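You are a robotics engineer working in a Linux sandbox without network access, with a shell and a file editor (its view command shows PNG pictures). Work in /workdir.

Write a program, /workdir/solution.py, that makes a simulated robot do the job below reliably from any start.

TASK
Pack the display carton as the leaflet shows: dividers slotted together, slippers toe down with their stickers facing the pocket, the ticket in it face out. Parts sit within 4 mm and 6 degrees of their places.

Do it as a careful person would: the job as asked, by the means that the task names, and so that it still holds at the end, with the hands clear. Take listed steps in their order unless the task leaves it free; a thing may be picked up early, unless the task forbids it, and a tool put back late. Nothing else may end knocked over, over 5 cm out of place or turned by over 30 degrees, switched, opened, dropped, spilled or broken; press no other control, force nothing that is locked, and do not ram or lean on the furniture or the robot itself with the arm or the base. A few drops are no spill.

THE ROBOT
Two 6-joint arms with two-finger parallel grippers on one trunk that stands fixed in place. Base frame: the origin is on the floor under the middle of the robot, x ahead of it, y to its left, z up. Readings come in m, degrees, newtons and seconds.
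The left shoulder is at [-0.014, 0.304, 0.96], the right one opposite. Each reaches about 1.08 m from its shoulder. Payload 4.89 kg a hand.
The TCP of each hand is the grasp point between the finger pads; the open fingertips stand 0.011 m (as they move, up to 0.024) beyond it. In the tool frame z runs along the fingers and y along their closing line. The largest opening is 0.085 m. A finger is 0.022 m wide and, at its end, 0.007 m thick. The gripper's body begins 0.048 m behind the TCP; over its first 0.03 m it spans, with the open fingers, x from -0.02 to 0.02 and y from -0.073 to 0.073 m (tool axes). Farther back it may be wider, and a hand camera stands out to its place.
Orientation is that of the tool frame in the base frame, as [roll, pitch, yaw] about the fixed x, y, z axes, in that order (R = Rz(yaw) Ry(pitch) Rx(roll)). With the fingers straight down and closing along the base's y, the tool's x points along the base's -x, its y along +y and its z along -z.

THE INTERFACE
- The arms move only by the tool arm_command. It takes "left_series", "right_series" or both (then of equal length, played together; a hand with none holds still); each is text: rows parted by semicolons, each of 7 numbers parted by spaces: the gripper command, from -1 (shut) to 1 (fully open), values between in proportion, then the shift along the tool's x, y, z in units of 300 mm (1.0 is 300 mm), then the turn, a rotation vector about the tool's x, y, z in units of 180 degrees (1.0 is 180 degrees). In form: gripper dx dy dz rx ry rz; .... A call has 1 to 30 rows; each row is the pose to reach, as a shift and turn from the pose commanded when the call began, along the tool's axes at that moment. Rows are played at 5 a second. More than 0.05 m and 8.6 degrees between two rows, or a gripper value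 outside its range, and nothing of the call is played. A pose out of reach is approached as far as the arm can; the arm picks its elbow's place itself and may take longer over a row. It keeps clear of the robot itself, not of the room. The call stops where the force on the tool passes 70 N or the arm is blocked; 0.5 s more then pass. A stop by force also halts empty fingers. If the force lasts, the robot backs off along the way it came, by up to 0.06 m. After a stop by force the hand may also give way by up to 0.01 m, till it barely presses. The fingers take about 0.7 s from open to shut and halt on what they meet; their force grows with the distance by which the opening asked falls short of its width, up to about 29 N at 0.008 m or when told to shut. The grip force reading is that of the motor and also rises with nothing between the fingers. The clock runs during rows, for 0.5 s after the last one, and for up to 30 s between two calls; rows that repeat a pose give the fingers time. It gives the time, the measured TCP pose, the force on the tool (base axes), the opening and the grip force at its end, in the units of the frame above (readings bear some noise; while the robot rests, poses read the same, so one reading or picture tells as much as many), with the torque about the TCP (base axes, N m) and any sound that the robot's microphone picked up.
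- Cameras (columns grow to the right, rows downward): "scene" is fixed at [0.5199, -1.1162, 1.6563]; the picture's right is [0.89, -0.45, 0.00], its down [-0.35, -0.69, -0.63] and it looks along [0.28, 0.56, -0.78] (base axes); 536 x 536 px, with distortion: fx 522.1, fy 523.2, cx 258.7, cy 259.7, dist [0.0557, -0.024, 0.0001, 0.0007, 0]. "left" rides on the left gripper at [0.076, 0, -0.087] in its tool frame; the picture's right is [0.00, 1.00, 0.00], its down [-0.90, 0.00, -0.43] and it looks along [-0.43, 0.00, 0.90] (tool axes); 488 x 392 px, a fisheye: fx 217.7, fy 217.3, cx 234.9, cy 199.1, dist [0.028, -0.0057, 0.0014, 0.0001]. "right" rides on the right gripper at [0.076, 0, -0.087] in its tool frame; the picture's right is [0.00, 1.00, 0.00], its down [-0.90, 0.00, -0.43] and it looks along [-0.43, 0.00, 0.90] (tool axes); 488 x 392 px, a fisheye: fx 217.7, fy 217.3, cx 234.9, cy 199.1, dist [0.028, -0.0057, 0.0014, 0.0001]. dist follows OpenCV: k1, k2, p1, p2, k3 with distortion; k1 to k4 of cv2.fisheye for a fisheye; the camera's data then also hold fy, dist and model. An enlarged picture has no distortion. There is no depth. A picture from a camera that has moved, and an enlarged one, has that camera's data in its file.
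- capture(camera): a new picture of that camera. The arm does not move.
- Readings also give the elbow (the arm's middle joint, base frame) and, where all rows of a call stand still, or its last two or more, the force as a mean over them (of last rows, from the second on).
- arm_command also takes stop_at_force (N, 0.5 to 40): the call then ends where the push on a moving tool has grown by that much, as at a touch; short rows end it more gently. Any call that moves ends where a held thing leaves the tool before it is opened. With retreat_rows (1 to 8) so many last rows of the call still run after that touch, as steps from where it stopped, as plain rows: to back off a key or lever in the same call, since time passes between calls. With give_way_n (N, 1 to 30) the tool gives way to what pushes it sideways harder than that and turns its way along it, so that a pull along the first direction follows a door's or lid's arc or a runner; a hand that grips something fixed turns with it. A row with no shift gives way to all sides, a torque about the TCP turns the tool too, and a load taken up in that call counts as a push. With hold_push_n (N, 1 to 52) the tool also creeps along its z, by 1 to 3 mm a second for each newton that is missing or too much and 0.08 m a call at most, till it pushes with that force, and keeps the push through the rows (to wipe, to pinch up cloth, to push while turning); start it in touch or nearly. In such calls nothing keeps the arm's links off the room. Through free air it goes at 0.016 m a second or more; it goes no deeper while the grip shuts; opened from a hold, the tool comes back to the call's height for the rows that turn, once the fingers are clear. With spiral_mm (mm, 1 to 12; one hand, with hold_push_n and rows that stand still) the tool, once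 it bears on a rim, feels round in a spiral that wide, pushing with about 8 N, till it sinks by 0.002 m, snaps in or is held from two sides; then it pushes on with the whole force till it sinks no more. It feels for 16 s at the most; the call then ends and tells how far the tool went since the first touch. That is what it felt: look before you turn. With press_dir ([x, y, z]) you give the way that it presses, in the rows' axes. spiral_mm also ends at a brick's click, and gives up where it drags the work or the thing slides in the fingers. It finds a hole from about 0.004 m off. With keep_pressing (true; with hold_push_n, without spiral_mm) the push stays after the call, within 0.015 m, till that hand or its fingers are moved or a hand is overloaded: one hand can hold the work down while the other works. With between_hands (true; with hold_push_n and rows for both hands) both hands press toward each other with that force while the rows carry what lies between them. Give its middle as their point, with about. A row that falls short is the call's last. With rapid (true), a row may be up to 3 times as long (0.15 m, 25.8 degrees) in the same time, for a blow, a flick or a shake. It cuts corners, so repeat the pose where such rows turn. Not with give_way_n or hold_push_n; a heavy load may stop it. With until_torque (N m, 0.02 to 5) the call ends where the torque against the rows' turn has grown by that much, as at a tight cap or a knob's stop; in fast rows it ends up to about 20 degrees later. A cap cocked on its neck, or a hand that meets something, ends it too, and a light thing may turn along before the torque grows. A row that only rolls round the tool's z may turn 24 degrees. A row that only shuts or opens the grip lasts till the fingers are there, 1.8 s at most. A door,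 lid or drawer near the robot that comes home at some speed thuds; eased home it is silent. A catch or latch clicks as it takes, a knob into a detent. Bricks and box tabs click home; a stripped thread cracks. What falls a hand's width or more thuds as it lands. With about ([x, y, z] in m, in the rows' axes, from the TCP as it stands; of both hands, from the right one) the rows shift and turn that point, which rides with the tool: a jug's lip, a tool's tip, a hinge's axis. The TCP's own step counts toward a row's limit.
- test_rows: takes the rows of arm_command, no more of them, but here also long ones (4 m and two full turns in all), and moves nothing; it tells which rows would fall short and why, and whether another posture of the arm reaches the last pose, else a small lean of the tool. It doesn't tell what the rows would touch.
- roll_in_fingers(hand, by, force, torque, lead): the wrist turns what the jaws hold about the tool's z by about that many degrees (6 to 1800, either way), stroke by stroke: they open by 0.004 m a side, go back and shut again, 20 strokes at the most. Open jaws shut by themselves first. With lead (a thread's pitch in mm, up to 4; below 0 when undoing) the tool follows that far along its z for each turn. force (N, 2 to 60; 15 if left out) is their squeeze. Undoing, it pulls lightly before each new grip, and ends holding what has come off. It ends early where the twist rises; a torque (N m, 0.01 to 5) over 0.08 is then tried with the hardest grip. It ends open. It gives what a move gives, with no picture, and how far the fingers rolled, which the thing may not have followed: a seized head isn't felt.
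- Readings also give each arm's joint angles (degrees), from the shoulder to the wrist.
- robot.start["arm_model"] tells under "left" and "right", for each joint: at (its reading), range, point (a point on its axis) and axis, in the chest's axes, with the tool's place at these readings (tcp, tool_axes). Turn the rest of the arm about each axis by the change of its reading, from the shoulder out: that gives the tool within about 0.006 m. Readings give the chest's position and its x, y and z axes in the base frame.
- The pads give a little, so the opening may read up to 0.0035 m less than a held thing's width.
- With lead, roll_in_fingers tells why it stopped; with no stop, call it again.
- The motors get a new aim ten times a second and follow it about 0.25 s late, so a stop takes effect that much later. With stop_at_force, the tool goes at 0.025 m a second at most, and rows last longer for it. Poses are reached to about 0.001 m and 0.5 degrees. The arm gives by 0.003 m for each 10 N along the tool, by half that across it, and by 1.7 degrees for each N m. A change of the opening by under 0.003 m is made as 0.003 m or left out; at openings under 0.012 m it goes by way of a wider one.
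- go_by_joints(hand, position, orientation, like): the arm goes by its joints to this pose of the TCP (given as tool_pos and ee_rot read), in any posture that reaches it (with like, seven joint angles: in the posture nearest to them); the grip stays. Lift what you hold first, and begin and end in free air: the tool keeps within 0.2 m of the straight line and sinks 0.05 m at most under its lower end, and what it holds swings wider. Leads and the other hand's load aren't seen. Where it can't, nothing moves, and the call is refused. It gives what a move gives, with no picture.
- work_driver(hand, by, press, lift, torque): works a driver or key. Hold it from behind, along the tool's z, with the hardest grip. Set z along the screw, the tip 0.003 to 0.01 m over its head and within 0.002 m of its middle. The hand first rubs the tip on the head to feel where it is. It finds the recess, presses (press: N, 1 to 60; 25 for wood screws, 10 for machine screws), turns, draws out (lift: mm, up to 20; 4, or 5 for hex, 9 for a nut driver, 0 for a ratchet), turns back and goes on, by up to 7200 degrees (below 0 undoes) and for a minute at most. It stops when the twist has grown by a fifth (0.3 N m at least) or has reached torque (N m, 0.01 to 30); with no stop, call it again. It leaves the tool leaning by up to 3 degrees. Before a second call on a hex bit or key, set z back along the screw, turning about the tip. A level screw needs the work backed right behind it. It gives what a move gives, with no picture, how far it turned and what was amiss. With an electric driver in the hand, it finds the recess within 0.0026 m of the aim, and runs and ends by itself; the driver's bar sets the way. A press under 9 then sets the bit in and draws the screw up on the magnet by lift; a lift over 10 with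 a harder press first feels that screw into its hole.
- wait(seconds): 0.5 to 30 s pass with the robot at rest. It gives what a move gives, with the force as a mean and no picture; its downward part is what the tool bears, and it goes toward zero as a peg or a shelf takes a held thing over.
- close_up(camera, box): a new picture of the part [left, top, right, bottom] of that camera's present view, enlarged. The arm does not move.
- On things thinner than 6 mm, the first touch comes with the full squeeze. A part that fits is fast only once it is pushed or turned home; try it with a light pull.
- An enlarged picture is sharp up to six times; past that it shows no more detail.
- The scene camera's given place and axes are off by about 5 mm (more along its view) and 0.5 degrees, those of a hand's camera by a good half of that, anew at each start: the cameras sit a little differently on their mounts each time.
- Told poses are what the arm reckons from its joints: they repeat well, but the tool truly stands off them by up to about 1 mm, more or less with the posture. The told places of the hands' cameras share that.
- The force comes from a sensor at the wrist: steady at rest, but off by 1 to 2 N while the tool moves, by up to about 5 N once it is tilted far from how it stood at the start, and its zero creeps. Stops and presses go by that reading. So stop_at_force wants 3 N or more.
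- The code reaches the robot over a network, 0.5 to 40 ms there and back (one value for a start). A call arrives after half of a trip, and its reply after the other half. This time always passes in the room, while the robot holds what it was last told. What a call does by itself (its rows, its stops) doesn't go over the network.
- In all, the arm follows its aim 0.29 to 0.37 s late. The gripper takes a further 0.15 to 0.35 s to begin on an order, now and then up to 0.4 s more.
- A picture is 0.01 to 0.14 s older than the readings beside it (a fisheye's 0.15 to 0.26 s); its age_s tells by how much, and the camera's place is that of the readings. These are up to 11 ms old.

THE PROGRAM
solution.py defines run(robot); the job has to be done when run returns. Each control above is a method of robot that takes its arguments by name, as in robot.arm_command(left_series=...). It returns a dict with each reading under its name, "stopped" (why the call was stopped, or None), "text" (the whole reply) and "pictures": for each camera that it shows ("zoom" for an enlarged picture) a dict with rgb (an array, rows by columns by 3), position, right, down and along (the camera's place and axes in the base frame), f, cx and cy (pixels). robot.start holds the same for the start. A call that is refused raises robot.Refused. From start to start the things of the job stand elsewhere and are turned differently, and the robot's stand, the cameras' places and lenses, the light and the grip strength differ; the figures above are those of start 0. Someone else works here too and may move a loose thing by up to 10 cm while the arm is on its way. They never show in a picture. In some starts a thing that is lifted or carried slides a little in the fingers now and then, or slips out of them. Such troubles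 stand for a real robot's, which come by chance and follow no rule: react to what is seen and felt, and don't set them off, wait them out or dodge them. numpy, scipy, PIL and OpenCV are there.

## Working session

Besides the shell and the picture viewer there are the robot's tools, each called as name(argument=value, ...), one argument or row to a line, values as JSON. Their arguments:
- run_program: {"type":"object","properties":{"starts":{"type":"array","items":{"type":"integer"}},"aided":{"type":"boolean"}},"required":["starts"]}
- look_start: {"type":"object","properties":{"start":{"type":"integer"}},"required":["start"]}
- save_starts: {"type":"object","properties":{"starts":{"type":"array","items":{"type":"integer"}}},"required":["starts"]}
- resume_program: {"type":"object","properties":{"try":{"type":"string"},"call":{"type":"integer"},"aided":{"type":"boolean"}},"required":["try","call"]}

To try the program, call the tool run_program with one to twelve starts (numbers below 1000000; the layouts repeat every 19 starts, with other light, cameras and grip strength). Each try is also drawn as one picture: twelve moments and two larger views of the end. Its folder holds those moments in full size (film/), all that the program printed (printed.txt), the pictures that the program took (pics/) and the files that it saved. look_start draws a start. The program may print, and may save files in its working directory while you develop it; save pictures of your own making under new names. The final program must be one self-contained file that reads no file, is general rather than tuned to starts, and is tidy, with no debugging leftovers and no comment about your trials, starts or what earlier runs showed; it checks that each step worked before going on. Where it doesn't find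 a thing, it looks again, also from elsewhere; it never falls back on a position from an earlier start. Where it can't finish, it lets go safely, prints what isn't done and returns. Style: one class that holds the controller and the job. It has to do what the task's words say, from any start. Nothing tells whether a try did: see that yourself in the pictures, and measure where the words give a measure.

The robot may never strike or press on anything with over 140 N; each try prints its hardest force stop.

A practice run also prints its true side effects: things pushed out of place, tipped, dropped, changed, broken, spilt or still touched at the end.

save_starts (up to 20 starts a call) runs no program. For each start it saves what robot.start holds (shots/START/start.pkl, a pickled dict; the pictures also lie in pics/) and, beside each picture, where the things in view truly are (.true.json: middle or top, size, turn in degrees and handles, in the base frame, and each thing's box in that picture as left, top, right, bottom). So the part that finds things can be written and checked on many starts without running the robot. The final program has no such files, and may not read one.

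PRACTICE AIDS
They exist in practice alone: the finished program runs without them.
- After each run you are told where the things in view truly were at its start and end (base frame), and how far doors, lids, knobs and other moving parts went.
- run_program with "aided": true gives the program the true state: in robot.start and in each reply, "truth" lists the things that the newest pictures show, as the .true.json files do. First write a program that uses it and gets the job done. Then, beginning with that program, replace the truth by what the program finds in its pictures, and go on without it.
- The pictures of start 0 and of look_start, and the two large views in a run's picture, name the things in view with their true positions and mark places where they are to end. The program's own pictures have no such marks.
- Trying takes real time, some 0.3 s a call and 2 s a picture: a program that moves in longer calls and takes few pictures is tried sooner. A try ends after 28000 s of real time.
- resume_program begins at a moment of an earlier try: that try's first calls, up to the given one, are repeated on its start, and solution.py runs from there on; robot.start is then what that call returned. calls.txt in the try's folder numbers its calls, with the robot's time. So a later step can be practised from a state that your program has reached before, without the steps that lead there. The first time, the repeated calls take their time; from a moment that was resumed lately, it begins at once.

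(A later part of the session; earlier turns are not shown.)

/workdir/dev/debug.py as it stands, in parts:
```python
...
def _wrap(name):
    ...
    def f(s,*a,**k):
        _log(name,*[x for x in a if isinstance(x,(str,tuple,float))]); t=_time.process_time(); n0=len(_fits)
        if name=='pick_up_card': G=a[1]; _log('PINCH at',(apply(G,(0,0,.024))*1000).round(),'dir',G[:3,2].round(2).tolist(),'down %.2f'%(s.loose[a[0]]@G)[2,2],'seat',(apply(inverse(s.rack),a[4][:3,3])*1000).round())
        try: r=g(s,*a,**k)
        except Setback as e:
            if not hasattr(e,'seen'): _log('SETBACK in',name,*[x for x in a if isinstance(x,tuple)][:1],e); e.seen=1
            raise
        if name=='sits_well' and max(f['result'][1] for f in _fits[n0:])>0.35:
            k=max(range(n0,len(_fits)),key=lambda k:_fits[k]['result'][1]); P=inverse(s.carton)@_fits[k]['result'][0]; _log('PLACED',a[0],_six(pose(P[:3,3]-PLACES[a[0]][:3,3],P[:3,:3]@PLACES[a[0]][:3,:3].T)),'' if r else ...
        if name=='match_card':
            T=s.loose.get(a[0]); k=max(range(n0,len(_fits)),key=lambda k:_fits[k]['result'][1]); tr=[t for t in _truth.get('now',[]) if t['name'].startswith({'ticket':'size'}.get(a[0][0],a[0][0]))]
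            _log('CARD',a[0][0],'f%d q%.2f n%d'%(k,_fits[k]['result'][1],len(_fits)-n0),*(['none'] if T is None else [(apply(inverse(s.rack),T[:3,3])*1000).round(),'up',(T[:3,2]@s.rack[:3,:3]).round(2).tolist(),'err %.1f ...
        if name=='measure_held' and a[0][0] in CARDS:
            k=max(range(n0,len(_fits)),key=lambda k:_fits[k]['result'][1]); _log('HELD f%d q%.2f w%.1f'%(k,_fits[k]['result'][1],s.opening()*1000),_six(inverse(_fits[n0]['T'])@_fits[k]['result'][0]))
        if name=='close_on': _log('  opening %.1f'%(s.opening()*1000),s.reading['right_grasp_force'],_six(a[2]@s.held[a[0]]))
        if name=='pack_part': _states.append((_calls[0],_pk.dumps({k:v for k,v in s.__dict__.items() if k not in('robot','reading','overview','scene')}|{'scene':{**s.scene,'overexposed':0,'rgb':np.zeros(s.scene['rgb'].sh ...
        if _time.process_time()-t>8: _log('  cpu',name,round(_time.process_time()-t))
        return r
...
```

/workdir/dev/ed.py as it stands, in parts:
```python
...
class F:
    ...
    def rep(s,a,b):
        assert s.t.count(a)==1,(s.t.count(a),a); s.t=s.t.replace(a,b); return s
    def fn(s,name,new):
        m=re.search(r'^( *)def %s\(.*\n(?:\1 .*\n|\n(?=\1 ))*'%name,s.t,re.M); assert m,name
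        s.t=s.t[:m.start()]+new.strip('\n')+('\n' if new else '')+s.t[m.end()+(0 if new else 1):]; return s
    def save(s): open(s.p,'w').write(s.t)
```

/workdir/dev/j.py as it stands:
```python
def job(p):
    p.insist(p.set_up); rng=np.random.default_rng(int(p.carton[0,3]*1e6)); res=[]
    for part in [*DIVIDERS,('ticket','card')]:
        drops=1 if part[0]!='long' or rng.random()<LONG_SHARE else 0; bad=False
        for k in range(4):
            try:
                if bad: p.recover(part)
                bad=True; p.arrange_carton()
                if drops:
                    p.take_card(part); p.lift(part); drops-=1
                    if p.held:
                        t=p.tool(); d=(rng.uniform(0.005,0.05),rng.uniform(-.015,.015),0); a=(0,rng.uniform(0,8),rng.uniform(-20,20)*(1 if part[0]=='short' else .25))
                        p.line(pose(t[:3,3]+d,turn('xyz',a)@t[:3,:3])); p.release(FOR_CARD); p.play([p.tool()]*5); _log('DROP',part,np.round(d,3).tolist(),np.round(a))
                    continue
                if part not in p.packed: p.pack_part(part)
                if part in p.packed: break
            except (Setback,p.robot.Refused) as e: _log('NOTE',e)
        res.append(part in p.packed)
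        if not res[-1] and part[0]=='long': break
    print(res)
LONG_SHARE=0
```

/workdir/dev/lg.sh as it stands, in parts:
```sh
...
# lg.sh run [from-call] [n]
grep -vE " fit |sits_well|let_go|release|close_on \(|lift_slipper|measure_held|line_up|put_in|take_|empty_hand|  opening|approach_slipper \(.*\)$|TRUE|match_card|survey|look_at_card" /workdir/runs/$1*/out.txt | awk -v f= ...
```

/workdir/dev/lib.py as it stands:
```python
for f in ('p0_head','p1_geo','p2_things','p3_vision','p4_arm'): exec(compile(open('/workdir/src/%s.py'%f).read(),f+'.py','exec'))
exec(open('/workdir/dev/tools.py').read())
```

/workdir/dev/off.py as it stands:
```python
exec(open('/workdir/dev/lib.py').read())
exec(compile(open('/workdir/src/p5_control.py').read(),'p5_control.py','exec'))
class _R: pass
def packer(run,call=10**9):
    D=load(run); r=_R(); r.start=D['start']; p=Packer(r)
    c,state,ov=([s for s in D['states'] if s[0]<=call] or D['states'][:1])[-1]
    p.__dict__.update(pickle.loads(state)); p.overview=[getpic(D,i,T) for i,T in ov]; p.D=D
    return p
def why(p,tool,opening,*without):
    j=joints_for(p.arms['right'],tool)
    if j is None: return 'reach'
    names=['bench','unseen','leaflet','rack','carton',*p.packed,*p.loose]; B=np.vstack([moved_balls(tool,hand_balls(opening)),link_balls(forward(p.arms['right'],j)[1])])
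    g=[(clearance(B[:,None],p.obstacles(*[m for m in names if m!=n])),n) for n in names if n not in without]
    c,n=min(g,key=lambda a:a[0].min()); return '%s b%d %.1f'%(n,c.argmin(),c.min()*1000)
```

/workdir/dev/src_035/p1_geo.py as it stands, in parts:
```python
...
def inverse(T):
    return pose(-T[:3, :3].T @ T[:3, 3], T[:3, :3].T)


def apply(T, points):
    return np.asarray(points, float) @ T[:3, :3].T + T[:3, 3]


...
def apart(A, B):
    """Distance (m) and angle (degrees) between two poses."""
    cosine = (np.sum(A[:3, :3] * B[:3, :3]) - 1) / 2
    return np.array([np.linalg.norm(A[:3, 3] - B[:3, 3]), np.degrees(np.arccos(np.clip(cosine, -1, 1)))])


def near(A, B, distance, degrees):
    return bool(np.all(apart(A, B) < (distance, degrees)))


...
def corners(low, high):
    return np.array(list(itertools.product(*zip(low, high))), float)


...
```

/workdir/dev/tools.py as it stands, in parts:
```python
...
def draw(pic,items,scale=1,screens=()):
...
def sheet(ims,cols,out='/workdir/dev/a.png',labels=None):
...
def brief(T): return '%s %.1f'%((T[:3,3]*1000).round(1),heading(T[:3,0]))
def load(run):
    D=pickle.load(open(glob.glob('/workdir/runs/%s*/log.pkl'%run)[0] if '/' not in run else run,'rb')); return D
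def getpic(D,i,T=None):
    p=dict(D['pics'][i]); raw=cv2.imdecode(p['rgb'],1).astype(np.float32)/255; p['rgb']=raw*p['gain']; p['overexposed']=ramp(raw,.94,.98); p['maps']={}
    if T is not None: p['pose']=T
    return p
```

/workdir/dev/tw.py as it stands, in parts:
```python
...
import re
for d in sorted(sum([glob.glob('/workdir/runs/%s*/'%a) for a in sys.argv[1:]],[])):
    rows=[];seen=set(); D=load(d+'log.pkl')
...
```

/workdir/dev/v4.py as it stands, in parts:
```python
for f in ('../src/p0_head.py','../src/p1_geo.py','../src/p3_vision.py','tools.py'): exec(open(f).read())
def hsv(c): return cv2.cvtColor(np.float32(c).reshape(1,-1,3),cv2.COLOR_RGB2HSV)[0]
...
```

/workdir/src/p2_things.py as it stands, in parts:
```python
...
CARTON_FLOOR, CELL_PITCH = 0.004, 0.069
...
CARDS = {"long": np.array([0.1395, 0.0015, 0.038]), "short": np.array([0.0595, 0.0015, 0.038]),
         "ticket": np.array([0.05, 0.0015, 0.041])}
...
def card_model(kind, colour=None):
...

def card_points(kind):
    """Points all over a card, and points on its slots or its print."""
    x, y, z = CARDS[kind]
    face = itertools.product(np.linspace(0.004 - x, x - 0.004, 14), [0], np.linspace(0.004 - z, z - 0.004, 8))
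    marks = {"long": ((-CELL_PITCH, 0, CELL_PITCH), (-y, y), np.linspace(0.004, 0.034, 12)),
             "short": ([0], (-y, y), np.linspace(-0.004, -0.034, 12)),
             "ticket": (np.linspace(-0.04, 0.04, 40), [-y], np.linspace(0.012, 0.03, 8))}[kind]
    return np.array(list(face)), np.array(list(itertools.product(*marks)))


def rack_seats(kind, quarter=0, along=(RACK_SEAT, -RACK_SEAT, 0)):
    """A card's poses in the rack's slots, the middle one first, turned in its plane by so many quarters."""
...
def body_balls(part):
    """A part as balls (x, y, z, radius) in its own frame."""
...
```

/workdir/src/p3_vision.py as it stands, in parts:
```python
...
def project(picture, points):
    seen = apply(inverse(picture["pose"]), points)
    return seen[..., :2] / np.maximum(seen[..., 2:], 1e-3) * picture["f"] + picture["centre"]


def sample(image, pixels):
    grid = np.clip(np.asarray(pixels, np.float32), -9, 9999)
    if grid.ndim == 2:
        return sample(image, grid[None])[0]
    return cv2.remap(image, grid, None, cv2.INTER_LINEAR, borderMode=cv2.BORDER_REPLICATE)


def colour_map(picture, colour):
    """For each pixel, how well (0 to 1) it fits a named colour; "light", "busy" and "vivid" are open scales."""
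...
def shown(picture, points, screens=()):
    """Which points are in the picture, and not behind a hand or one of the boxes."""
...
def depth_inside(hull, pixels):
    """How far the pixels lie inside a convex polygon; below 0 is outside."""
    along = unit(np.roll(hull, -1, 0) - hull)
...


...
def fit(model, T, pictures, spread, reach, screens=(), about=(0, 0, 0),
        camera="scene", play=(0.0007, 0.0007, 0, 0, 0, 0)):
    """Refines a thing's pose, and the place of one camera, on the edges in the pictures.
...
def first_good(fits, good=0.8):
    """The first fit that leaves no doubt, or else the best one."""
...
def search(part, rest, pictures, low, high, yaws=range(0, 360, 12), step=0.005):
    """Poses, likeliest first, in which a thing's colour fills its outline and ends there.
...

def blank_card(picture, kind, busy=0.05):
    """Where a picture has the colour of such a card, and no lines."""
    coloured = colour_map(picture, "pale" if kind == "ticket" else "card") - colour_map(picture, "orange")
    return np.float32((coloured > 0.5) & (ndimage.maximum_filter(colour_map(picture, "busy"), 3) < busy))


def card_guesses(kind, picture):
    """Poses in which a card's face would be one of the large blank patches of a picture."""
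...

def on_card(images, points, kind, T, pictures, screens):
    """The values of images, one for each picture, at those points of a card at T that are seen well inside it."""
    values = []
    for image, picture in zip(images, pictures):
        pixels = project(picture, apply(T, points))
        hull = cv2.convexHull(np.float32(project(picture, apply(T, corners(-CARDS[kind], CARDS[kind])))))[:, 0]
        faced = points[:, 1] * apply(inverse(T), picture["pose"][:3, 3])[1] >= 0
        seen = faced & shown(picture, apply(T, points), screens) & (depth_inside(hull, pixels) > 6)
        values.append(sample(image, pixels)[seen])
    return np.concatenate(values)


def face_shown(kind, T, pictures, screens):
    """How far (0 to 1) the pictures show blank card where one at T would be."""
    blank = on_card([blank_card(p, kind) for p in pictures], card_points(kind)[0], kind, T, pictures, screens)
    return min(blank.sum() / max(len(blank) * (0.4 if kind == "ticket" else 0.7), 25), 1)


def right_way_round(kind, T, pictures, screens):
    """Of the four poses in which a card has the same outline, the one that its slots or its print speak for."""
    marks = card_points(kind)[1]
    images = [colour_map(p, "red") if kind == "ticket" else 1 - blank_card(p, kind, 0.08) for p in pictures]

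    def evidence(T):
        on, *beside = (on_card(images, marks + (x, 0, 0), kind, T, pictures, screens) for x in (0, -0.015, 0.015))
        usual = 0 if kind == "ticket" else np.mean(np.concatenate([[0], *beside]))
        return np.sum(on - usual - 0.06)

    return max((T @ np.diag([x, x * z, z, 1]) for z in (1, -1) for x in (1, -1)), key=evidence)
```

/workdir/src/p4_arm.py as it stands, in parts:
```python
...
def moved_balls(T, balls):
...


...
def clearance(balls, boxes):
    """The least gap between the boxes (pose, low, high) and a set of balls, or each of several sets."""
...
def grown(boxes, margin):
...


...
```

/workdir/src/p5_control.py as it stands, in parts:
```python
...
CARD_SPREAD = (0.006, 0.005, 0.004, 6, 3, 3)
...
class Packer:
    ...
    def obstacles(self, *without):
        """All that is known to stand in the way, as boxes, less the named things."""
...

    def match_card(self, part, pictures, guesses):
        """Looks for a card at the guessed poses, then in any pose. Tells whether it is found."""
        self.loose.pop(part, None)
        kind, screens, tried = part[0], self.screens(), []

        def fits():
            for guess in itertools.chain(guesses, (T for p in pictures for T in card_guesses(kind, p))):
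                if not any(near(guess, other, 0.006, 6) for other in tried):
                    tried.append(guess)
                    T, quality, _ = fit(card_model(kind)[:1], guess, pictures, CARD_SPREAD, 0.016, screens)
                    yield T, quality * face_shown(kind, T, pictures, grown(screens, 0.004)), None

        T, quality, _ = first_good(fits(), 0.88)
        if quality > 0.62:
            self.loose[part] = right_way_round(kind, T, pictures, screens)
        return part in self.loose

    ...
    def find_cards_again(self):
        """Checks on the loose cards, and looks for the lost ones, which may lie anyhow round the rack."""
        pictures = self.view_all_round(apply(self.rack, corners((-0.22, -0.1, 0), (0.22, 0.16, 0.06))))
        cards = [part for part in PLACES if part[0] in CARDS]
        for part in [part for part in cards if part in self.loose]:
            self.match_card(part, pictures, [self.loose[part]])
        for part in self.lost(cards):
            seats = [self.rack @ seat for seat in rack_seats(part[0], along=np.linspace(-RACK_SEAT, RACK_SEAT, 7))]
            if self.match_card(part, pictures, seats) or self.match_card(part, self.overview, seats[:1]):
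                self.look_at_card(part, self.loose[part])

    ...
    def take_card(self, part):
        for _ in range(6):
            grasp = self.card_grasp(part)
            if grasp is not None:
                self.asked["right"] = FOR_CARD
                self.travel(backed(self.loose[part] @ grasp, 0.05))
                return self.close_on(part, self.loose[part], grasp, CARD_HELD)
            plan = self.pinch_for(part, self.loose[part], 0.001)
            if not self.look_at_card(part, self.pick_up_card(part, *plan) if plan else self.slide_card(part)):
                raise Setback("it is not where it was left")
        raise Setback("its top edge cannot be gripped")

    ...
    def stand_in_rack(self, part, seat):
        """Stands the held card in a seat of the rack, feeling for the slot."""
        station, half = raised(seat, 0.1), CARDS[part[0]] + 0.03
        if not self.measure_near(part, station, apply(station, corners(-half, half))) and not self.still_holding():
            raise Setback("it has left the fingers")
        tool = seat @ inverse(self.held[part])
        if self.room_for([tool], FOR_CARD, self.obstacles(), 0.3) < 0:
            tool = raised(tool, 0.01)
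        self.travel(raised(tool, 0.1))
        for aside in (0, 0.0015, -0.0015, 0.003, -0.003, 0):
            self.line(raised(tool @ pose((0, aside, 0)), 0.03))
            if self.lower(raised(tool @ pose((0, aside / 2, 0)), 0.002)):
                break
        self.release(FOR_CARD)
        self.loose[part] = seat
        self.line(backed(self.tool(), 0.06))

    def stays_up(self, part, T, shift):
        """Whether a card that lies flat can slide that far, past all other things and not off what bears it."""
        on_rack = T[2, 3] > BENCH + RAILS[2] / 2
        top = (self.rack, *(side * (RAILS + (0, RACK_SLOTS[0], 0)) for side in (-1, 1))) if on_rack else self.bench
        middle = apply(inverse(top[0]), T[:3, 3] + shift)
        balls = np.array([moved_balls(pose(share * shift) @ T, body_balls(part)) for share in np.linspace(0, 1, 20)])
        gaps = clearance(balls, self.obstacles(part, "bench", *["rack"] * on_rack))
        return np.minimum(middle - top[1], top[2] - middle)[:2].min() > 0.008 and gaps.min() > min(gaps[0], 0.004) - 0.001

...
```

```bash
cd /workdir; cat > dev/cl.py <<'E'
# cl.py prefix: compact card-recovery log
import glob,re,sys
for d in sorted(glob.glob('/workdir/runs/%s*'%sys.argv[1])):
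    print('\n==',d.split('/')[-1],end=''); on=False
    for l in open(d+'/out.txt'):
        l=re.sub(r'\[ ','[',re.sub(r' +',' ',l.strip())); m=re.match(r'\d+ (c\d+) (.*)',l)
        if not m: continue
        c,t=m.groups(); t=re.sub(r'(?<=\d)\.(?=[ \]])','',t); t=re.sub(r"\('(\w)\w+', '[a-z ]*(\d?)'\)",r'\1\2',t).replace(', ',' ').replace('0.','.') if 'CARD' in t or 'PINCH' in t or 'DROP' in t else re.sub(r"\('(\w)\w+', '[a-z ]*(\d?)'\)",r'\1\2',t)
        if t.startswith('DROP') or 'left the' in t and 'SETBACK' in t: print('\n'+c,t[:32],end=''); on=True
        elif not on: continue
        elif t.startswith('CARD'):
            if re.search(r'n1 \[-?7[5-9] -?(4[3-7]|[0-2]) 4\d\] up \[-?\.0\d? -?\.0\d? 1',t): continue
            print('\n  ',c,t[5:6]+t[t.index(' f'):],end='')
        elif t.startswith('PINCH'): print('\n  ',c,t,end='')
        elif t.startswith('opening'): print(' | w'+t.split()[1],end='')
        elif t.startswith('HELD'):
            if float(re.search(r'q([\d.]+)',t)[1])<0.8 or max(abs(float(x)) for x in t[t.index('[')+1:-1].split())>2.5: print(' |',t,end='')
        elif t.startswith('slide_card'): print(' | SLIDE',end='')
        elif t.startswith(('NOTE','STOP')): print(' |',c,t[:70].replace('(right hand): ',''),end='')
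        elif t.startswith('PLACED') and 'NOTE' not in t: print(' |',t[:9],end='')
E
python3 dev/cl.py 039; tail -8 runs/039*/out.txt | head -0
```

```text
== 039_start47
c41 DROP s1 [.027 -.012 .0] [0 0 -17
   c59 s f178 q.99 n9 [101 65 22] up [.24 .89 -.39] err 2.1
   c59 s f187 q.98 n81 [-77 -45 46] up [-.0 .0 1.0] err 2.0
   c59 s f289 q.98 n101 [-54 169 85] up [-.03 .49 -.87] err 174.5
   c67 s f431 q.98 n75 none | c67 NOTE it is not found
   c85 s f448 q.98 n1 [101 65 22] up [.24 .89 -.39] err 1.8
   c85 s f456 q.98 n74 none
   c85 t f523 q.96 n1 [77 -45 50] up [-.0 .0 1.0] err 2.1
   c85 s f551 q.98 n94 [-77 -45 47] up [-.0 -.0 1.0] err 2.2
   c93 s f646 q.98 n94 none
   c93 s f743 q.99 n37 [104 67 13] up [-.25 .83 .49] err 1.5
   c101 s f792 q.97 n50 none | w2.8 | PLACED s1
   c116 PINCH at [43 5 -10] dir [-.68 .26 .68] down -.57 seat [77 0 68] | w11.5 | HELD f812 q0.99 w3.2 [-2.9 -0.3 1.2 0.4 -0.2 -0.1]
   c137 s f838 q.86 n51 [78 -6 68] up [-1.0 -.01 -.0] err 1.4
   c137 PINCH at [-8 0 15] dir [.34 .0 -.94] down -.34 seat [77 0 46] | c140 NOTE the fingers met something on their way in
   c160 s f866 q.94 n1 [78 -6 68] up [-1.0 .0 .0] err 1.6
   c160 t f867 q.96 n41 [198 417 -25] up [-.31 -.4 .86] err 483.7
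   c160 s f967 q.98 n93 [-89 -3 46] up [.0 -.11 .99] err 1.6
   c168 s f1001 q.92 n47 [-89 -3 46] up [-.0 -.11 .99] err 1.7
   c168 PINCH at [-37 0 10] dir [.94 .0 -.34] down -.93 seat [77 0 46] | w2.8 | c172 STOP row 5 the held thing left the tool; the comma [-0.9 | c173 NOTE it did not come up
   c191 s f1059 q.97 n68 [-89 -4 45] up [-.0 .11 -.99] err 1.5
   c191 t f1127 q.92 n1 [198 417 -26] up [-.3 -.4 .86] err 483.3
   c191 s f1155 q.96 n88 [73 -8 82] up [1.0 .0 .01] err 15.3
   c199 s f1216 q.86 n56 [73 -7 79] up [1.0 -.0 -.0] err 12.4 | w3.2
c206 DROP s2 [.049 .014 .0] [0 6 2]
   c224 s f1286 q.98 n6 [147 90 13] up [.06 .94 -.33] err 2.7
   c224 t f1309 q.89 n36 [77 -45 46] up [-.01 .05 1.0] err 3.5
   c224 s f1348 q.98 n86 [-89 -3 46] up [.0 -.11 .99] err 1.5
   c232 s f1438 q.90 n48 [-89 -3 46] up [.0 -.11 .99] err 1.5 | w2.8 | PLACED s2
   c247 PINCH at [12 2 -26] dir [-.33 .26 .91] down -.54 seat [77 0 68] | w6.0
   c268 s f1491 q.84 n69 [78 2 65] up [-1.0 .0 -.0] err 3.2 | w2.8
c276 DROP s3 [.015 -.009 .0] [0 1 15]
   c294 s f1569 q.98 n25 [-19 -7 26] up [-.02 1.0 -.03] err 1.7
   c302 s f1606 q.97 n41 [-19 -7 26] up [-.03 1.0 .0] err 1.4 | SLIDE
```

```bash
cd /workdir; sed -i 's/on_rack = T\[2, 3\] > BENCH + RAILS\[2\] \/ 2/on_rack = bool(T[2, 3] > BENCH + RAILS[2] \/ 2)/' src/p5_control.py
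cat > dev/t1.py <<'E'
exec(open('/workdir/dev/off.py').read())
D=load('039'); ims=[]
for k,kind,js in ((431,'short',(0,2)),(456,'short',(0,2)),(1001,'short',(0,2))):
    f=D['fits'][k]; pics=[getpic(D,i,T) for i,T in f['pics']]; T=f['result'][0]; sc=grown(f['args'][2],.004)
    print(k,face_shown(kind,T,pics,sc),brief(T))
    for j,p in enumerate(pics):
        v=[on_card([im],card_points(kind)[0],kind,T,[p],sc) for im in (colour_map(p,'card'),colour_map(p,'orange'),ndimage.maximum_filter(colour_map(p,'busy'),3))]
        print(len(v[0]),*[np.percentile(x,[25,50,75]) for x in v if len(x)])
        if j in js: ims.append(draw(p,[(f['model'],T)],0.68,f['args'][2]))
sheet(ims,3)
E
python3 dev/t1.py
```

```text
431 0.0 [ 940.6 -356.1  769.6] 29.8
0
0
0
0
456 0.0 [ 757.5 -572.7  762.1] -102.5
0
0
0
0
1001 0.76139677 [ 689.6 -382.6  786.1] -89.8
84 [1. 1. 1.] [0. 0. 0.] [0.02 0.02 0.04]
64 [1. 1. 1.] [0. 0. 0.] [0.08 0.2  0.38]
84 [1. 1. 1.] [0. 0. 0.] [0.02 0.02 0.03]
41 [1. 1. 1.] [0. 0. 0.] [0.27 0.42 0.44]
```

View /workdir/dev/a.png

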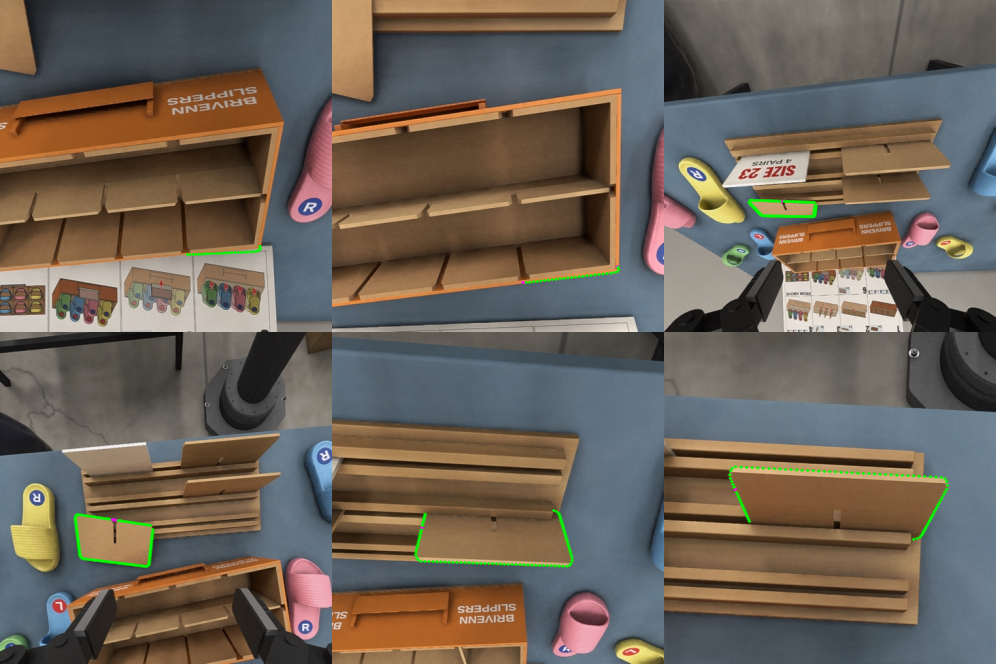

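```bash
cd /workdir/dev; cat > e.py <<'E'
from ed import F
f=F('src/p3_vision.py')
f.fn('on_card','''
def on_card(images, points, kind, T, pictures, screens):
    """The values of images, one for each picture, at those points of a card at T that are seen well inside a face."""
    values = []
    for image, picture in zip(images, pictures):
        side = np.sign(apply(inverse(T), picture["pose"][:3, 3])[1])
        face = apply(T, corners(CARDS[kind] * (-1, side, -1), CARDS[kind] * (1, side, 1)))
        hull, pixels = cv2.convexHull(np.float32(project(picture, face)))[:, 0], project(picture, apply(T, points))
        seen = (points[:, 1] * side > 0) & shown(picture, apply(T, points), screens) & (depth_inside(hull, pixels) > 6)
        values.append(sample(image, pixels)[seen])
    return np.concatenate(values)
''')
f.rep('''(0.4 if kind == "ticket" else 0.7), 25)''','''(0.35 if kind == "ticket" else 0.65), 20)''')
f.save()
f=F('src/p2_things.py')
f.fn('card_points','''
def card_points(kind):
    """Points all over the faces of a card, and points on the edges of its slots or on its print."""
    x, y, z = CARDS[kind]
    face = (np.linspace(0.004 - x, x - 0.004, 14), (-y, y), np.linspace(0.004 - z, z - 0.004, 8))
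    slots = [k * CELL_PITCH + side * 0.0018 for k in (0, -1, 1) for side in (-1, 1)]
    marks = {"long": (slots, (-y, y), np.linspace(0.002, 0.03, 12)),
             "short": (slots[:2], (-y, y), np.linspace(-0.002, -0.03, 12)),
             "ticket": (np.linspace(-0.04, 0.04, 40), [-y], np.linspace(0.012, 0.03, 8))}[kind]
    return [np.array(list(itertools.product(*spans))) for spans in (face, marks)]
''')
f.save()
f=F('src/p5_control.py')
f.fn('match_card','''
    def match_card(self, part, pictures, guesses, anyhow=True):
        """Looks for a card at the guessed poses, then lying anyhow. Tells whether it is found."""
        self.loose.pop(part, None)
        kind, screens, solid, tried = part[0], self.screens(), self.obstacles("rack") + self.screens("rack"), []

        def fits():
            for guess in itertools.chain(guesses, (T for p in pictures if anyhow for T in card_guesses(kind, p))):
                if not any(near(guess, other, 0.006, 6) for other in tried):
                    tried.append(guess)
                    T, quality, _ = fit(card_model(kind)[:1], guess, pictures, CARD_SPREAD, 0.016, screens)
                    free = clearance(moved_balls(T, body_balls(part)), solid) > -0.008
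                    yield T, free * quality * face_shown(kind, T, pictures, grown(screens, 0.004))

        T, quality = first_good(fits(), 0.85)
        if quality > 0.58:
            self.loose[part] = right_way_round(kind, T, pictures, screens)
        return part in self.loose
''')
f.rep('''self.match_card(part, pictures, [self.loose[part]])''','''self.match_card(part, pictures, [self.loose[part]], anyhow=False)''')
f.save()
s=open('debug.py').read()
s=s.replace("T=s.loose.get(a[0]); k=max(range(n0,len(_fits)),key=lambda k:_fits[k]['result'][1]);","T=s.loose.get(a[0]); k=max(range(n0,len(_fits)),key=lambda k:_fits[k]['result'][1] if T is None else -apart(T,_fits[k]['result'][0])[0]);")
s=s.replace("'f%d q%.2f n%d'%(k,_fits[k]['result'][1],len(_fits)-n0)","'f%d q%.2f/%.2f n%d'%(k,_fits[k]['result'][1],face_shown(a[0][0],_fits[k]['result'][0],a[1],grown(_fits[k]['args'][2],.004)),len(_fits)-n0)")
open('debug.py','w').write(s)
E
python3 e.py; cd ..
cat > dev/t1.py <<'E'
exec(open('/workdir/dev/off.py').read())
D=load('039')
for k,kind in ((178,'short'),(187,'short'),(523,'ticket'),(838,'short'),(866,'short'),(967,'short'),(1001,'short'),(1059,'short'),(1286,'short'),(1309,'ticket'),(1491,'short'),(1569,'short'),(1606,'short')):
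    f=D['fits'][k]; pics=[getpic(D,i,T) for i,T in f['pics']]; T=f['result'][0]; sc=f['args'][2]
    print(k,kind,brief(T),'q%.2f'%f['result'][1],'%.2f'%face_shown(kind,T,pics,grown(sc,.004)),right_way_round(kind,T,pics,sc)[:3,2],[(len(b),round(float(b.mean()),2)) for b in [on_card([blank_card(p, kind) for p in pics], card_points(kind)[0], kind, T, pics, grown(sc,.004))] if len(b)])
E
python3 dev/t1.py
```

```text
178 short [ 757.4 -573.   761.7] -102.4 q0.99 1.00 [ 0.89 -0.24 -0.39] [(251, 0.92)]
187 short [ 757.4 -573.   761.7] -102.4 q0.98 0.00 [ 0.89 -0.24 -0.39] []
523 ticket [ 647.6 -548.8  789.9] -89.9 q0.96 1.00 [0. 0. 1.] [(214, 0.47)]
838 short [ 687.2 -549.3  807.6] -1.7 q0.86 1.00 [-0.01  1.   -0.  ] [(240, 0.67)]
866 short [ 686.9 -549.4  807.9] 0.1 q0.94 1.00 [0. 1. 0.] [(226, 0.68)]
967 short [ 689.2 -382.6  785.8] -89.9 q0.98 0.93 [-0.11 -0.    0.99] [(171, 0.6)]
1001 short [ 689.6 -382.6  786.1] -89.8 q0.92 1.00 [-0.11  0.    0.99] [(152, 0.82)]
1059 short [ 689.  -382.3  785.4] -89.9 q0.97 0.86 [-0.11 -0.    0.99] [(171, 0.56)]
1286 short [ 689.2 -382.5  785.7] -89.8 q0.98 0.89 [-0.11 -0.    0.99] [(175, 0.58)]
1309 ticket [1023.  -334.8  758.1] -154.0 q0.89 0.00 [-0.22  0.95  0.21] []
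1491 short [ 701.2 -528.5  728.7] -90.3 q0.84 0.00 [ 0.27 -0.01 -0.96] []
1569 short [ 685.4 -453.2  766.2] -88.7 q0.98 1.00 [ 1.    0.02 -0.03] [(287, 0.88)]
1606 short [ 744.5 -385.1  727.1] -90.0 q0.97 0.00 [-0.17  0.    0.99] []
```

```bash
cd /workdir; sed -i 's/def blank_card(picture, kind, busy=0.05)/def blank_card(picture, kind, busy=0.08)/; s/1 - blank_card(p, kind, 0.08)/1 - blank_card(p, kind)/' src/p3_vision.py; sed -i 's/r.n1 \\\[-?7/r'"'"'n1 \\[-?7/' dev/cl.py; ./build.sh dev/debug.py dev/j.py
```

```text
1848 solution.py
```

run_program(
  starts=[47,44],
  aided=true,
)

```text
start 47: the program ran to its end; ended at 690 s after 381 calls; force stops 0; side effects: none; picture: runs/040_start47/film.png
truly, at the start (base frame, m): display carton middle [0.878, -0.474, 0.782], turned -83.0 degrees; long divider middle [0.738, -0.47, 0.786], turned -90.0 degrees; size ticket middle [0.648, -0.547, 0.789], turned -90.0 degrees; short divider middle [0.693, -0.393, 0.786], turned -90.0 degrees; short divider middle [0.693, -0.547, 0.786], turned -90.0 degrees; short divider middle [0.648, -0.393, 0.786], turned -90.0 degrees; left yellow toddler slipper middle [0.969, -0.103, 0.766], turned -34.0 degrees; right yellow toddler slipper middle [0.722, -0.702, 0.766], turned -97.0 degrees; left pink toddler slipper middle [0.73, -0.834, 0.766], turned -86.0 degrees; right pink toddler slipper middle [0.884, -0.249, 0.766], turned 89.0 degrees; left blue toddler slipper middle [0.911, -0.689, 0.766], turned -92.0 degrees; right blue toddler slipper middle [0.693, -0.197, 0.766], turned -68.0 degrees; left green toddler slipper middle [0.746, -0.069, 0.766], turned 69.0 degrees; right green toddler slipper middle [0.967, -0.826, 0.766], turned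 -141.0 degrees; hinge pin middle [0.68, 0.11, 0.757], turned -90.0 degrees; cartridge fuse middle [0.675, 0.184, 0.759], turned -90.0 degrees
truly, at the end (base frame, m): display carton middle [0.878, -0.472, 0.782], turned -83.0 degrees; long divider middle [0.882, -0.472, 0.782], turned -83.0 degrees; size ticket middle [0.773, -0.56, 0.756], turned -90.0 degrees; short divider middle [0.766, -0.391, 0.757], turned -90.0 degrees; short divider middle [0.874, -0.403, 0.782], turned 7.0 degrees; short divider middle [0.696, -0.393, 0.768], turned -90.0 degrees; left yellow toddler slipper middle [0.969, -0.103, 0.766], turned -34.0 degrees; right yellow toddler slipper middle [0.722, -0.702, 0.766], turned -97.0 degrees; left pink toddler slipper middle [0.73, -0.834, 0.766], turned -86.0 degrees; right pink toddler slipper middle [0.884, -0.249, 0.766], turned 89.0 degrees; left blue toddler slipper middle [0.911, -0.689, 0.766], turned -92.0 degrees; right blue toddler slipper middle [0.693, -0.197, 0.766], turned -68.0 degrees; left green toddler slipper middle [0.746, -0.069, 0.766], turned 69.0 degrees; right green toddler slipper middle [0.967, -0.826, 0.766], turned -141.0 degrees; leaflet middle [1.117, -0.475, 0.873], turned -88.0 degrees; insulating bar middle [0.74, 0.44, 0.765], turned -90.0 degrees
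[True, True, False, False, False]

start 44: the program ran to its end; ended at 669 s after 343 calls; force stops 0; side effects: none; picture: runs/040_start44/film.png
truly, at the start (base frame, m): display carton middle [0.908, -0.442, 0.782], turned -85.0 degrees; long divider middle [0.738, -0.42, 0.786], turned -90.0 degrees; size ticket middle [0.648, -0.497, 0.789], turned -90.0 degrees; short divider middle [0.693, -0.343, 0.786], turned -90.0 degrees; short divider middle [0.693, -0.497, 0.786], turned -90.0 degrees; short divider middle [0.648, -0.343, 0.786], turned -90.0 degrees; left yellow toddler slipper middle [0.977, -0.03, 0.766], turned -166.0 degrees; right yellow toddler slipper middle [0.672, -0.635, 0.766], turned -90.0 degrees; left pink toddler slipper middle [0.652, -0.774, 0.766], turned 179.0 degrees; right pink toddler slipper middle [0.906, -0.188, 0.766], turned -89.0 degrees; left blue toddler slipper middle [0.782, -0.787, 0.766], turned -67.0 degrees; right blue toddler slipper middle [0.722, -0.197, 0.766], turned -90.0 degrees; left green toddler slipper middle [0.697, -0.055, 0.766], turned -141.0 degrees; right green toddler slipper middle [0.991, -0.718, 0.766], turned -106.0 degrees; hinge pin middle [0.679, 0.16, 0.757], turned -90.0 degrees; cartridge fuse middle [0.675, 0.234, 0.759], turned -90.0 degrees
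truly, at the end (base frame, m): display carton middle [0.909, -0.441, 0.782], turned -85.0 degrees; long divider middle [0.913, -0.441, 0.782], turned -85.0 degrees; size ticket middle [0.845, -0.447, 0.801], turned -85.0 degrees; short divider middle [0.794, -0.33, 0.746], turned -92.0 degrees; short divider middle [0.787, -0.464, 0.746], turned -90.0 degrees; short divider middle [0.919, -0.509, 0.782], turned 5.0 degrees; left yellow toddler slipper middle [0.977, -0.03, 0.766], turned -166.0 degrees; right yellow toddler slipper middle [0.672, -0.635, 0.766], turned -90.0 degrees; left pink toddler slipper middle [0.652, -0.774, 0.766], turned 179.0 degrees; right pink toddler slipper middle [0.906, -0.188, 0.766], turned -89.0 degrees; left blue toddler slipper middle [0.782, -0.787, 0.766], turned -67.0 degrees; right blue toddler slipper middle [0.722, -0.197, 0.766], turned -90.0 degrees; left green toddler slipper middle [0.697, -0.055, 0.766], turned -141.0 degrees; right green toddler slipper middle [0.991, -0.718, 0.766], turned -106.0 degrees; leaflet middle [1.119, -0.43, 0.873], turned -90.0 degrees; insulating bar middle [0.74, 0.49, 0.765], turned -90.0 degrees
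[True, False, False, True, True]
```

```bash
cd /workdir; python3 - <<'E'
s=open('dev/cl.py').read()
s=s.replace("""            print('\\n  ',c,t[5:6]""","""            key=tuple(round(float(x)/8) for x in re.search(r'\\[(.*?)\\]',t)[1].split()) if '[' in t else None
            if key and any(max(abs(a-b) for a,b in zip(key,o))<=1 and u==t[t.index('up'):][:0] for o,u in seen[-4:]) and not re.search(r'-1\\.0\\]|-\\.9\\d\\]',t): continue
            if key: seen.append((key,''))
            print('\\n  ',c,t[5:6]""").replace("on=False","on=False; seen=[]")
open('dev/cl.py','w').write(s)
E
python3 dev/cl.py 040
```

```text
== 040_start44
c41 DROP s1 [.024 .01 .0] [0 7 -20]
   c59 t f169 q.97/1.00 n1 [77 -45 50] up [-.0 .0 1.0] err 1.5
   c59 s f195 q.99/1.00 n26 [44 77 16] up [.0 .92 -.4] err 1.8 | SLIDE | c67 NOTE there is no way to grip it
   c85 s f208 q.94/.60 n1 none
   c85 s f235 q.99/.00 n73 none
   c85 s f294 q.82/1.00 n33 [56 -28 137] up [-.99 -.03 -.16] err 159.4 | SLIDE | c93 NOTE there is no way to grip it
   c111 s f365 q.99/.00 n1 none
   c111 s f414 q.70/.85 n76 [-78 -51 44] up [-.02 -.22 -.98] err 7.2 | SLIDE | c119 NOTE there is no way to grip it | c122 NOTE the fingers did not get hold of it
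   c142 s f486 q.94/.71 n77 [-77 1 47] up [-.0 -.0 -1.0] err 1.6 | w2.8
c157 DROP s2 [.05 .005 .0] [0 2 -14]
   c175 t f577 q.96/1.00 n1 [77 -45 50] up [-.0 .01 1.0] err 1.5
   c175 s f620 q1.00/1.00 n43 [-90 102 6] up [.04 .99 -.13] err 1.4 | SLIDE | c183 NOTE there is no way to grip it
   c201 s f632 q.98/1.00 n1 [44 77 16] up [.0 .92 -.4] err 1.6 | SLIDE | c201 NOTE there is no way to grip it | w2.8
c208 DROP s3 [.041 .002 .0] [0 1 10]
   c226 s f671 q.98/1.00 n22 [-84 -43 26] up [.19 -.98 .0] err 2.0
   c234 PINCH at [-24 -4 16] dir [-.33 -.26 -.91] down -.29 seat [77 0 46] | w6.9 | w2.8 | HELD f683 q0.97 w2.8 [-1.5 1 -3.7 0.2 4.2 0.2] | PLACED s3 | w2.8
c276 DROP t [.038 -.005 .0] [0 0 -1]
   c294 s f690 q.59/.61 n1 none
   c294 s f742 q1.00/.00 n59 none
   c294 s f765 q.78/1.00 n36 [-52 24 159] up [-.03 .22 -.98] err 175.5
   c302 t f820 q.97/1.00 n30 [85 49 27] up [.05 1.0 -.02] err 2.4
   c310 PINCH at [34 6 24] dir [-.81 .5 -.3] down -.49 seat [0 -45 49] | w12.7
   c330 t f831 q.99/1.00 n1 [-2 -41 49] up [.0 .12 .99] err 1.8 | w2.8 | PLACED t 
== 040_start47
c72 DROP s1 [.007 .006 .0] [0 6 4]
   c90 s f218 q.97/1.00 n24 [53 42 26] up [-.1 1.0 -.02] err 2.4
   c98 PINCH at [45 7 22] dir [-.7 .67 -.25] down -.66 seat [77 0 68] | w14.0 | HELD f228 q0.84 w3.2 [-5.7 0.7 2.9 0.2 -0 -0.1]
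   c118 s f229 q.96/1.00 n1 [82 -4 67] up [-1.0 .0 -.0] err 1.2
   c118 PINCH at [37 0 10] dir [-.94 .0 -.34] down -.94 seat [77 0 46] | w2.8
   c138 s f231 q.95/.84 n28 [78 3 46] up [-.0 .08 1.0] err 1.2 | w2.8 | PLACED s1 | w2.8
c160 DROP s2 [.032 -.001 .0] [0 6 -9]
   c178 s f305 q.98/1.00 n38 [-80 75 17] up [-.0 .91 -.42] err 1.5 | SLIDE | c186 NOTE there is no way to grip it | SLIDE | c204 NOTE there is no way to grip it | SLIDE | c222 NOTE there is no way to grip it | w2.8 | c226 STOP row 5 the held thing left the tool; the comma [-0.4 | c227 NOTE it did not come up
   c245 s f360 q.96/1.00 n15 [-82 -45 43] up [-.0 .02 -1.0] err 3.1 | w2.8
c260 DROP s3 [.024 -.012 .0] [0 5 -0]
   c278 s f396 q.99/1.00 n22 [-78 3 28] up [.01 .97 .24] err 1.4
   c286 PINCH at [-49 6 22] dir [.7 .67 .25] down -.60 seat [77 0 68] | c288 NOTE the fingers met something on their way in
   c308 PINCH at [-48 4 18] dir [.74 .67 .0] down -.65 seat [77 0 68] | c311 NOTE the fingers met something on their way in | w2.8
c319 DROP t [.046 -.008 .0] [0 1 -2]
   c337 t f452 q.98/1.00 n29 [90 81 16] up [.0 .94 -.35] err 2.1 | SLIDE | c345 NOTE there is no way to grip it | SLIDE | c363 NOTE there is no way to grip it | SLIDE | c381 NOTE there is no way to grip it
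```

```bash
cd /workdir; cat > dev/t1.py <<'E'
exec(open('/workdir/dev/off.py').read())
ims=[]
for run,ks in (('040_start44',(208,690,294,765,414,486)),('040_start47',(360,231))):
  D=load(run)
  for k in ks:
    kind='short'; f=D['fits'][k]; pics=[getpic(D,i,T) for i,T in f['pics']]; T=f['result'][0]; sc=f['args'][2]
    o=[]
    for p in pics:
        b=on_card([blank_card(p, kind)], card_points(kind)[0], kind, T, [p], grown(sc,.004)); o.append('%d/%d'%(b.sum(),len(b)))
    m=card_points(kind)[1]; images=[1-blank_card(p,kind) for p in pics]; e=[]
    for z in (1,-1):
        U=T@np.diag([1,z,z,1]); v=[on_card(images,m+(x,0,0),kind,U,pics,sc) for x in (0,-.015,.015)]; e.append('up%+.0f '%U[2,2]+' '.join('%d/%d'%(b.sum(),len(b)) for b in v))
    print(k,*o,'|',*e)
    if k in (208,486,360): ims+=[draw(pics[j],[(f['model'],T)],0.66,sc) for j in (0,2)]
sheet(ims,3)
E
python3 dev/t1.py
```

```text
208 10/48 0/0 21/34 0/0 | up+1 28/28 25/28 26/28 up-1 25/40 19/40 18/40
690 11/36 29/72 28/72 30/72 | up-0 88/88 88/88 77/88 up+0 49/78 48/78 13/78
294 0/0 25/39 0/0 | up+0 12/24 24/24 0/24 up-0 15/24 24/24 0/24
765 0/0 43/60 0/0 | up-1 8/22 10/22 8/22 up+1 1/16 3/16 0/16
414 26/48 0/0 0/0 0/0 | up-1 6/24 0/24 1/24 up+1 15/22 15/22 17/22
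486 15/48 0/0 22/34 0/0 | up+1 30/30 29/30 28/30 up-1 20/40 16/40 15/40
360 44/60 14/34 45/60 34/60 | up+1 56/56 42/56 43/55 up-1 18/80 3/80 2/80
231 53/53 4/39 5/12 0/12 | up+1 16/18 10/18 10/18 up-1 28/51 24/50 24/52
```

View /workdir/dev/a.png

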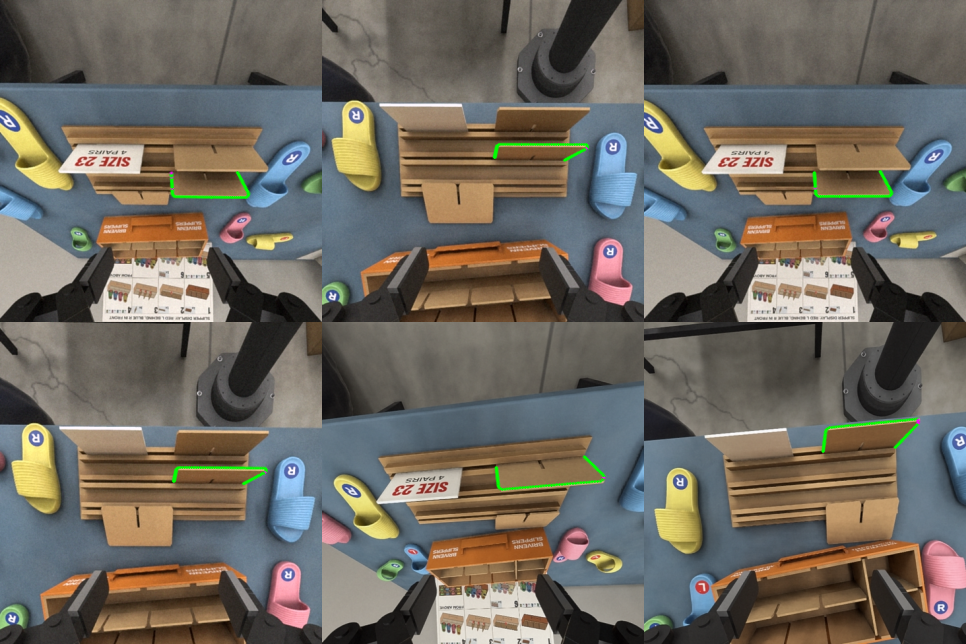

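```bash
cd /workdir; ls; wc -l src/*
```

```text
build.sh
dev
pics
runs
shots
solution.py
src
start0
    8 src/p0_head.py
   89 src/p1_geo.py
  172 src/p2_things.py
  370 src/p3_vision.py
  193 src/p4_arm.py
  915 src/p5_control.py
 1747 total
```

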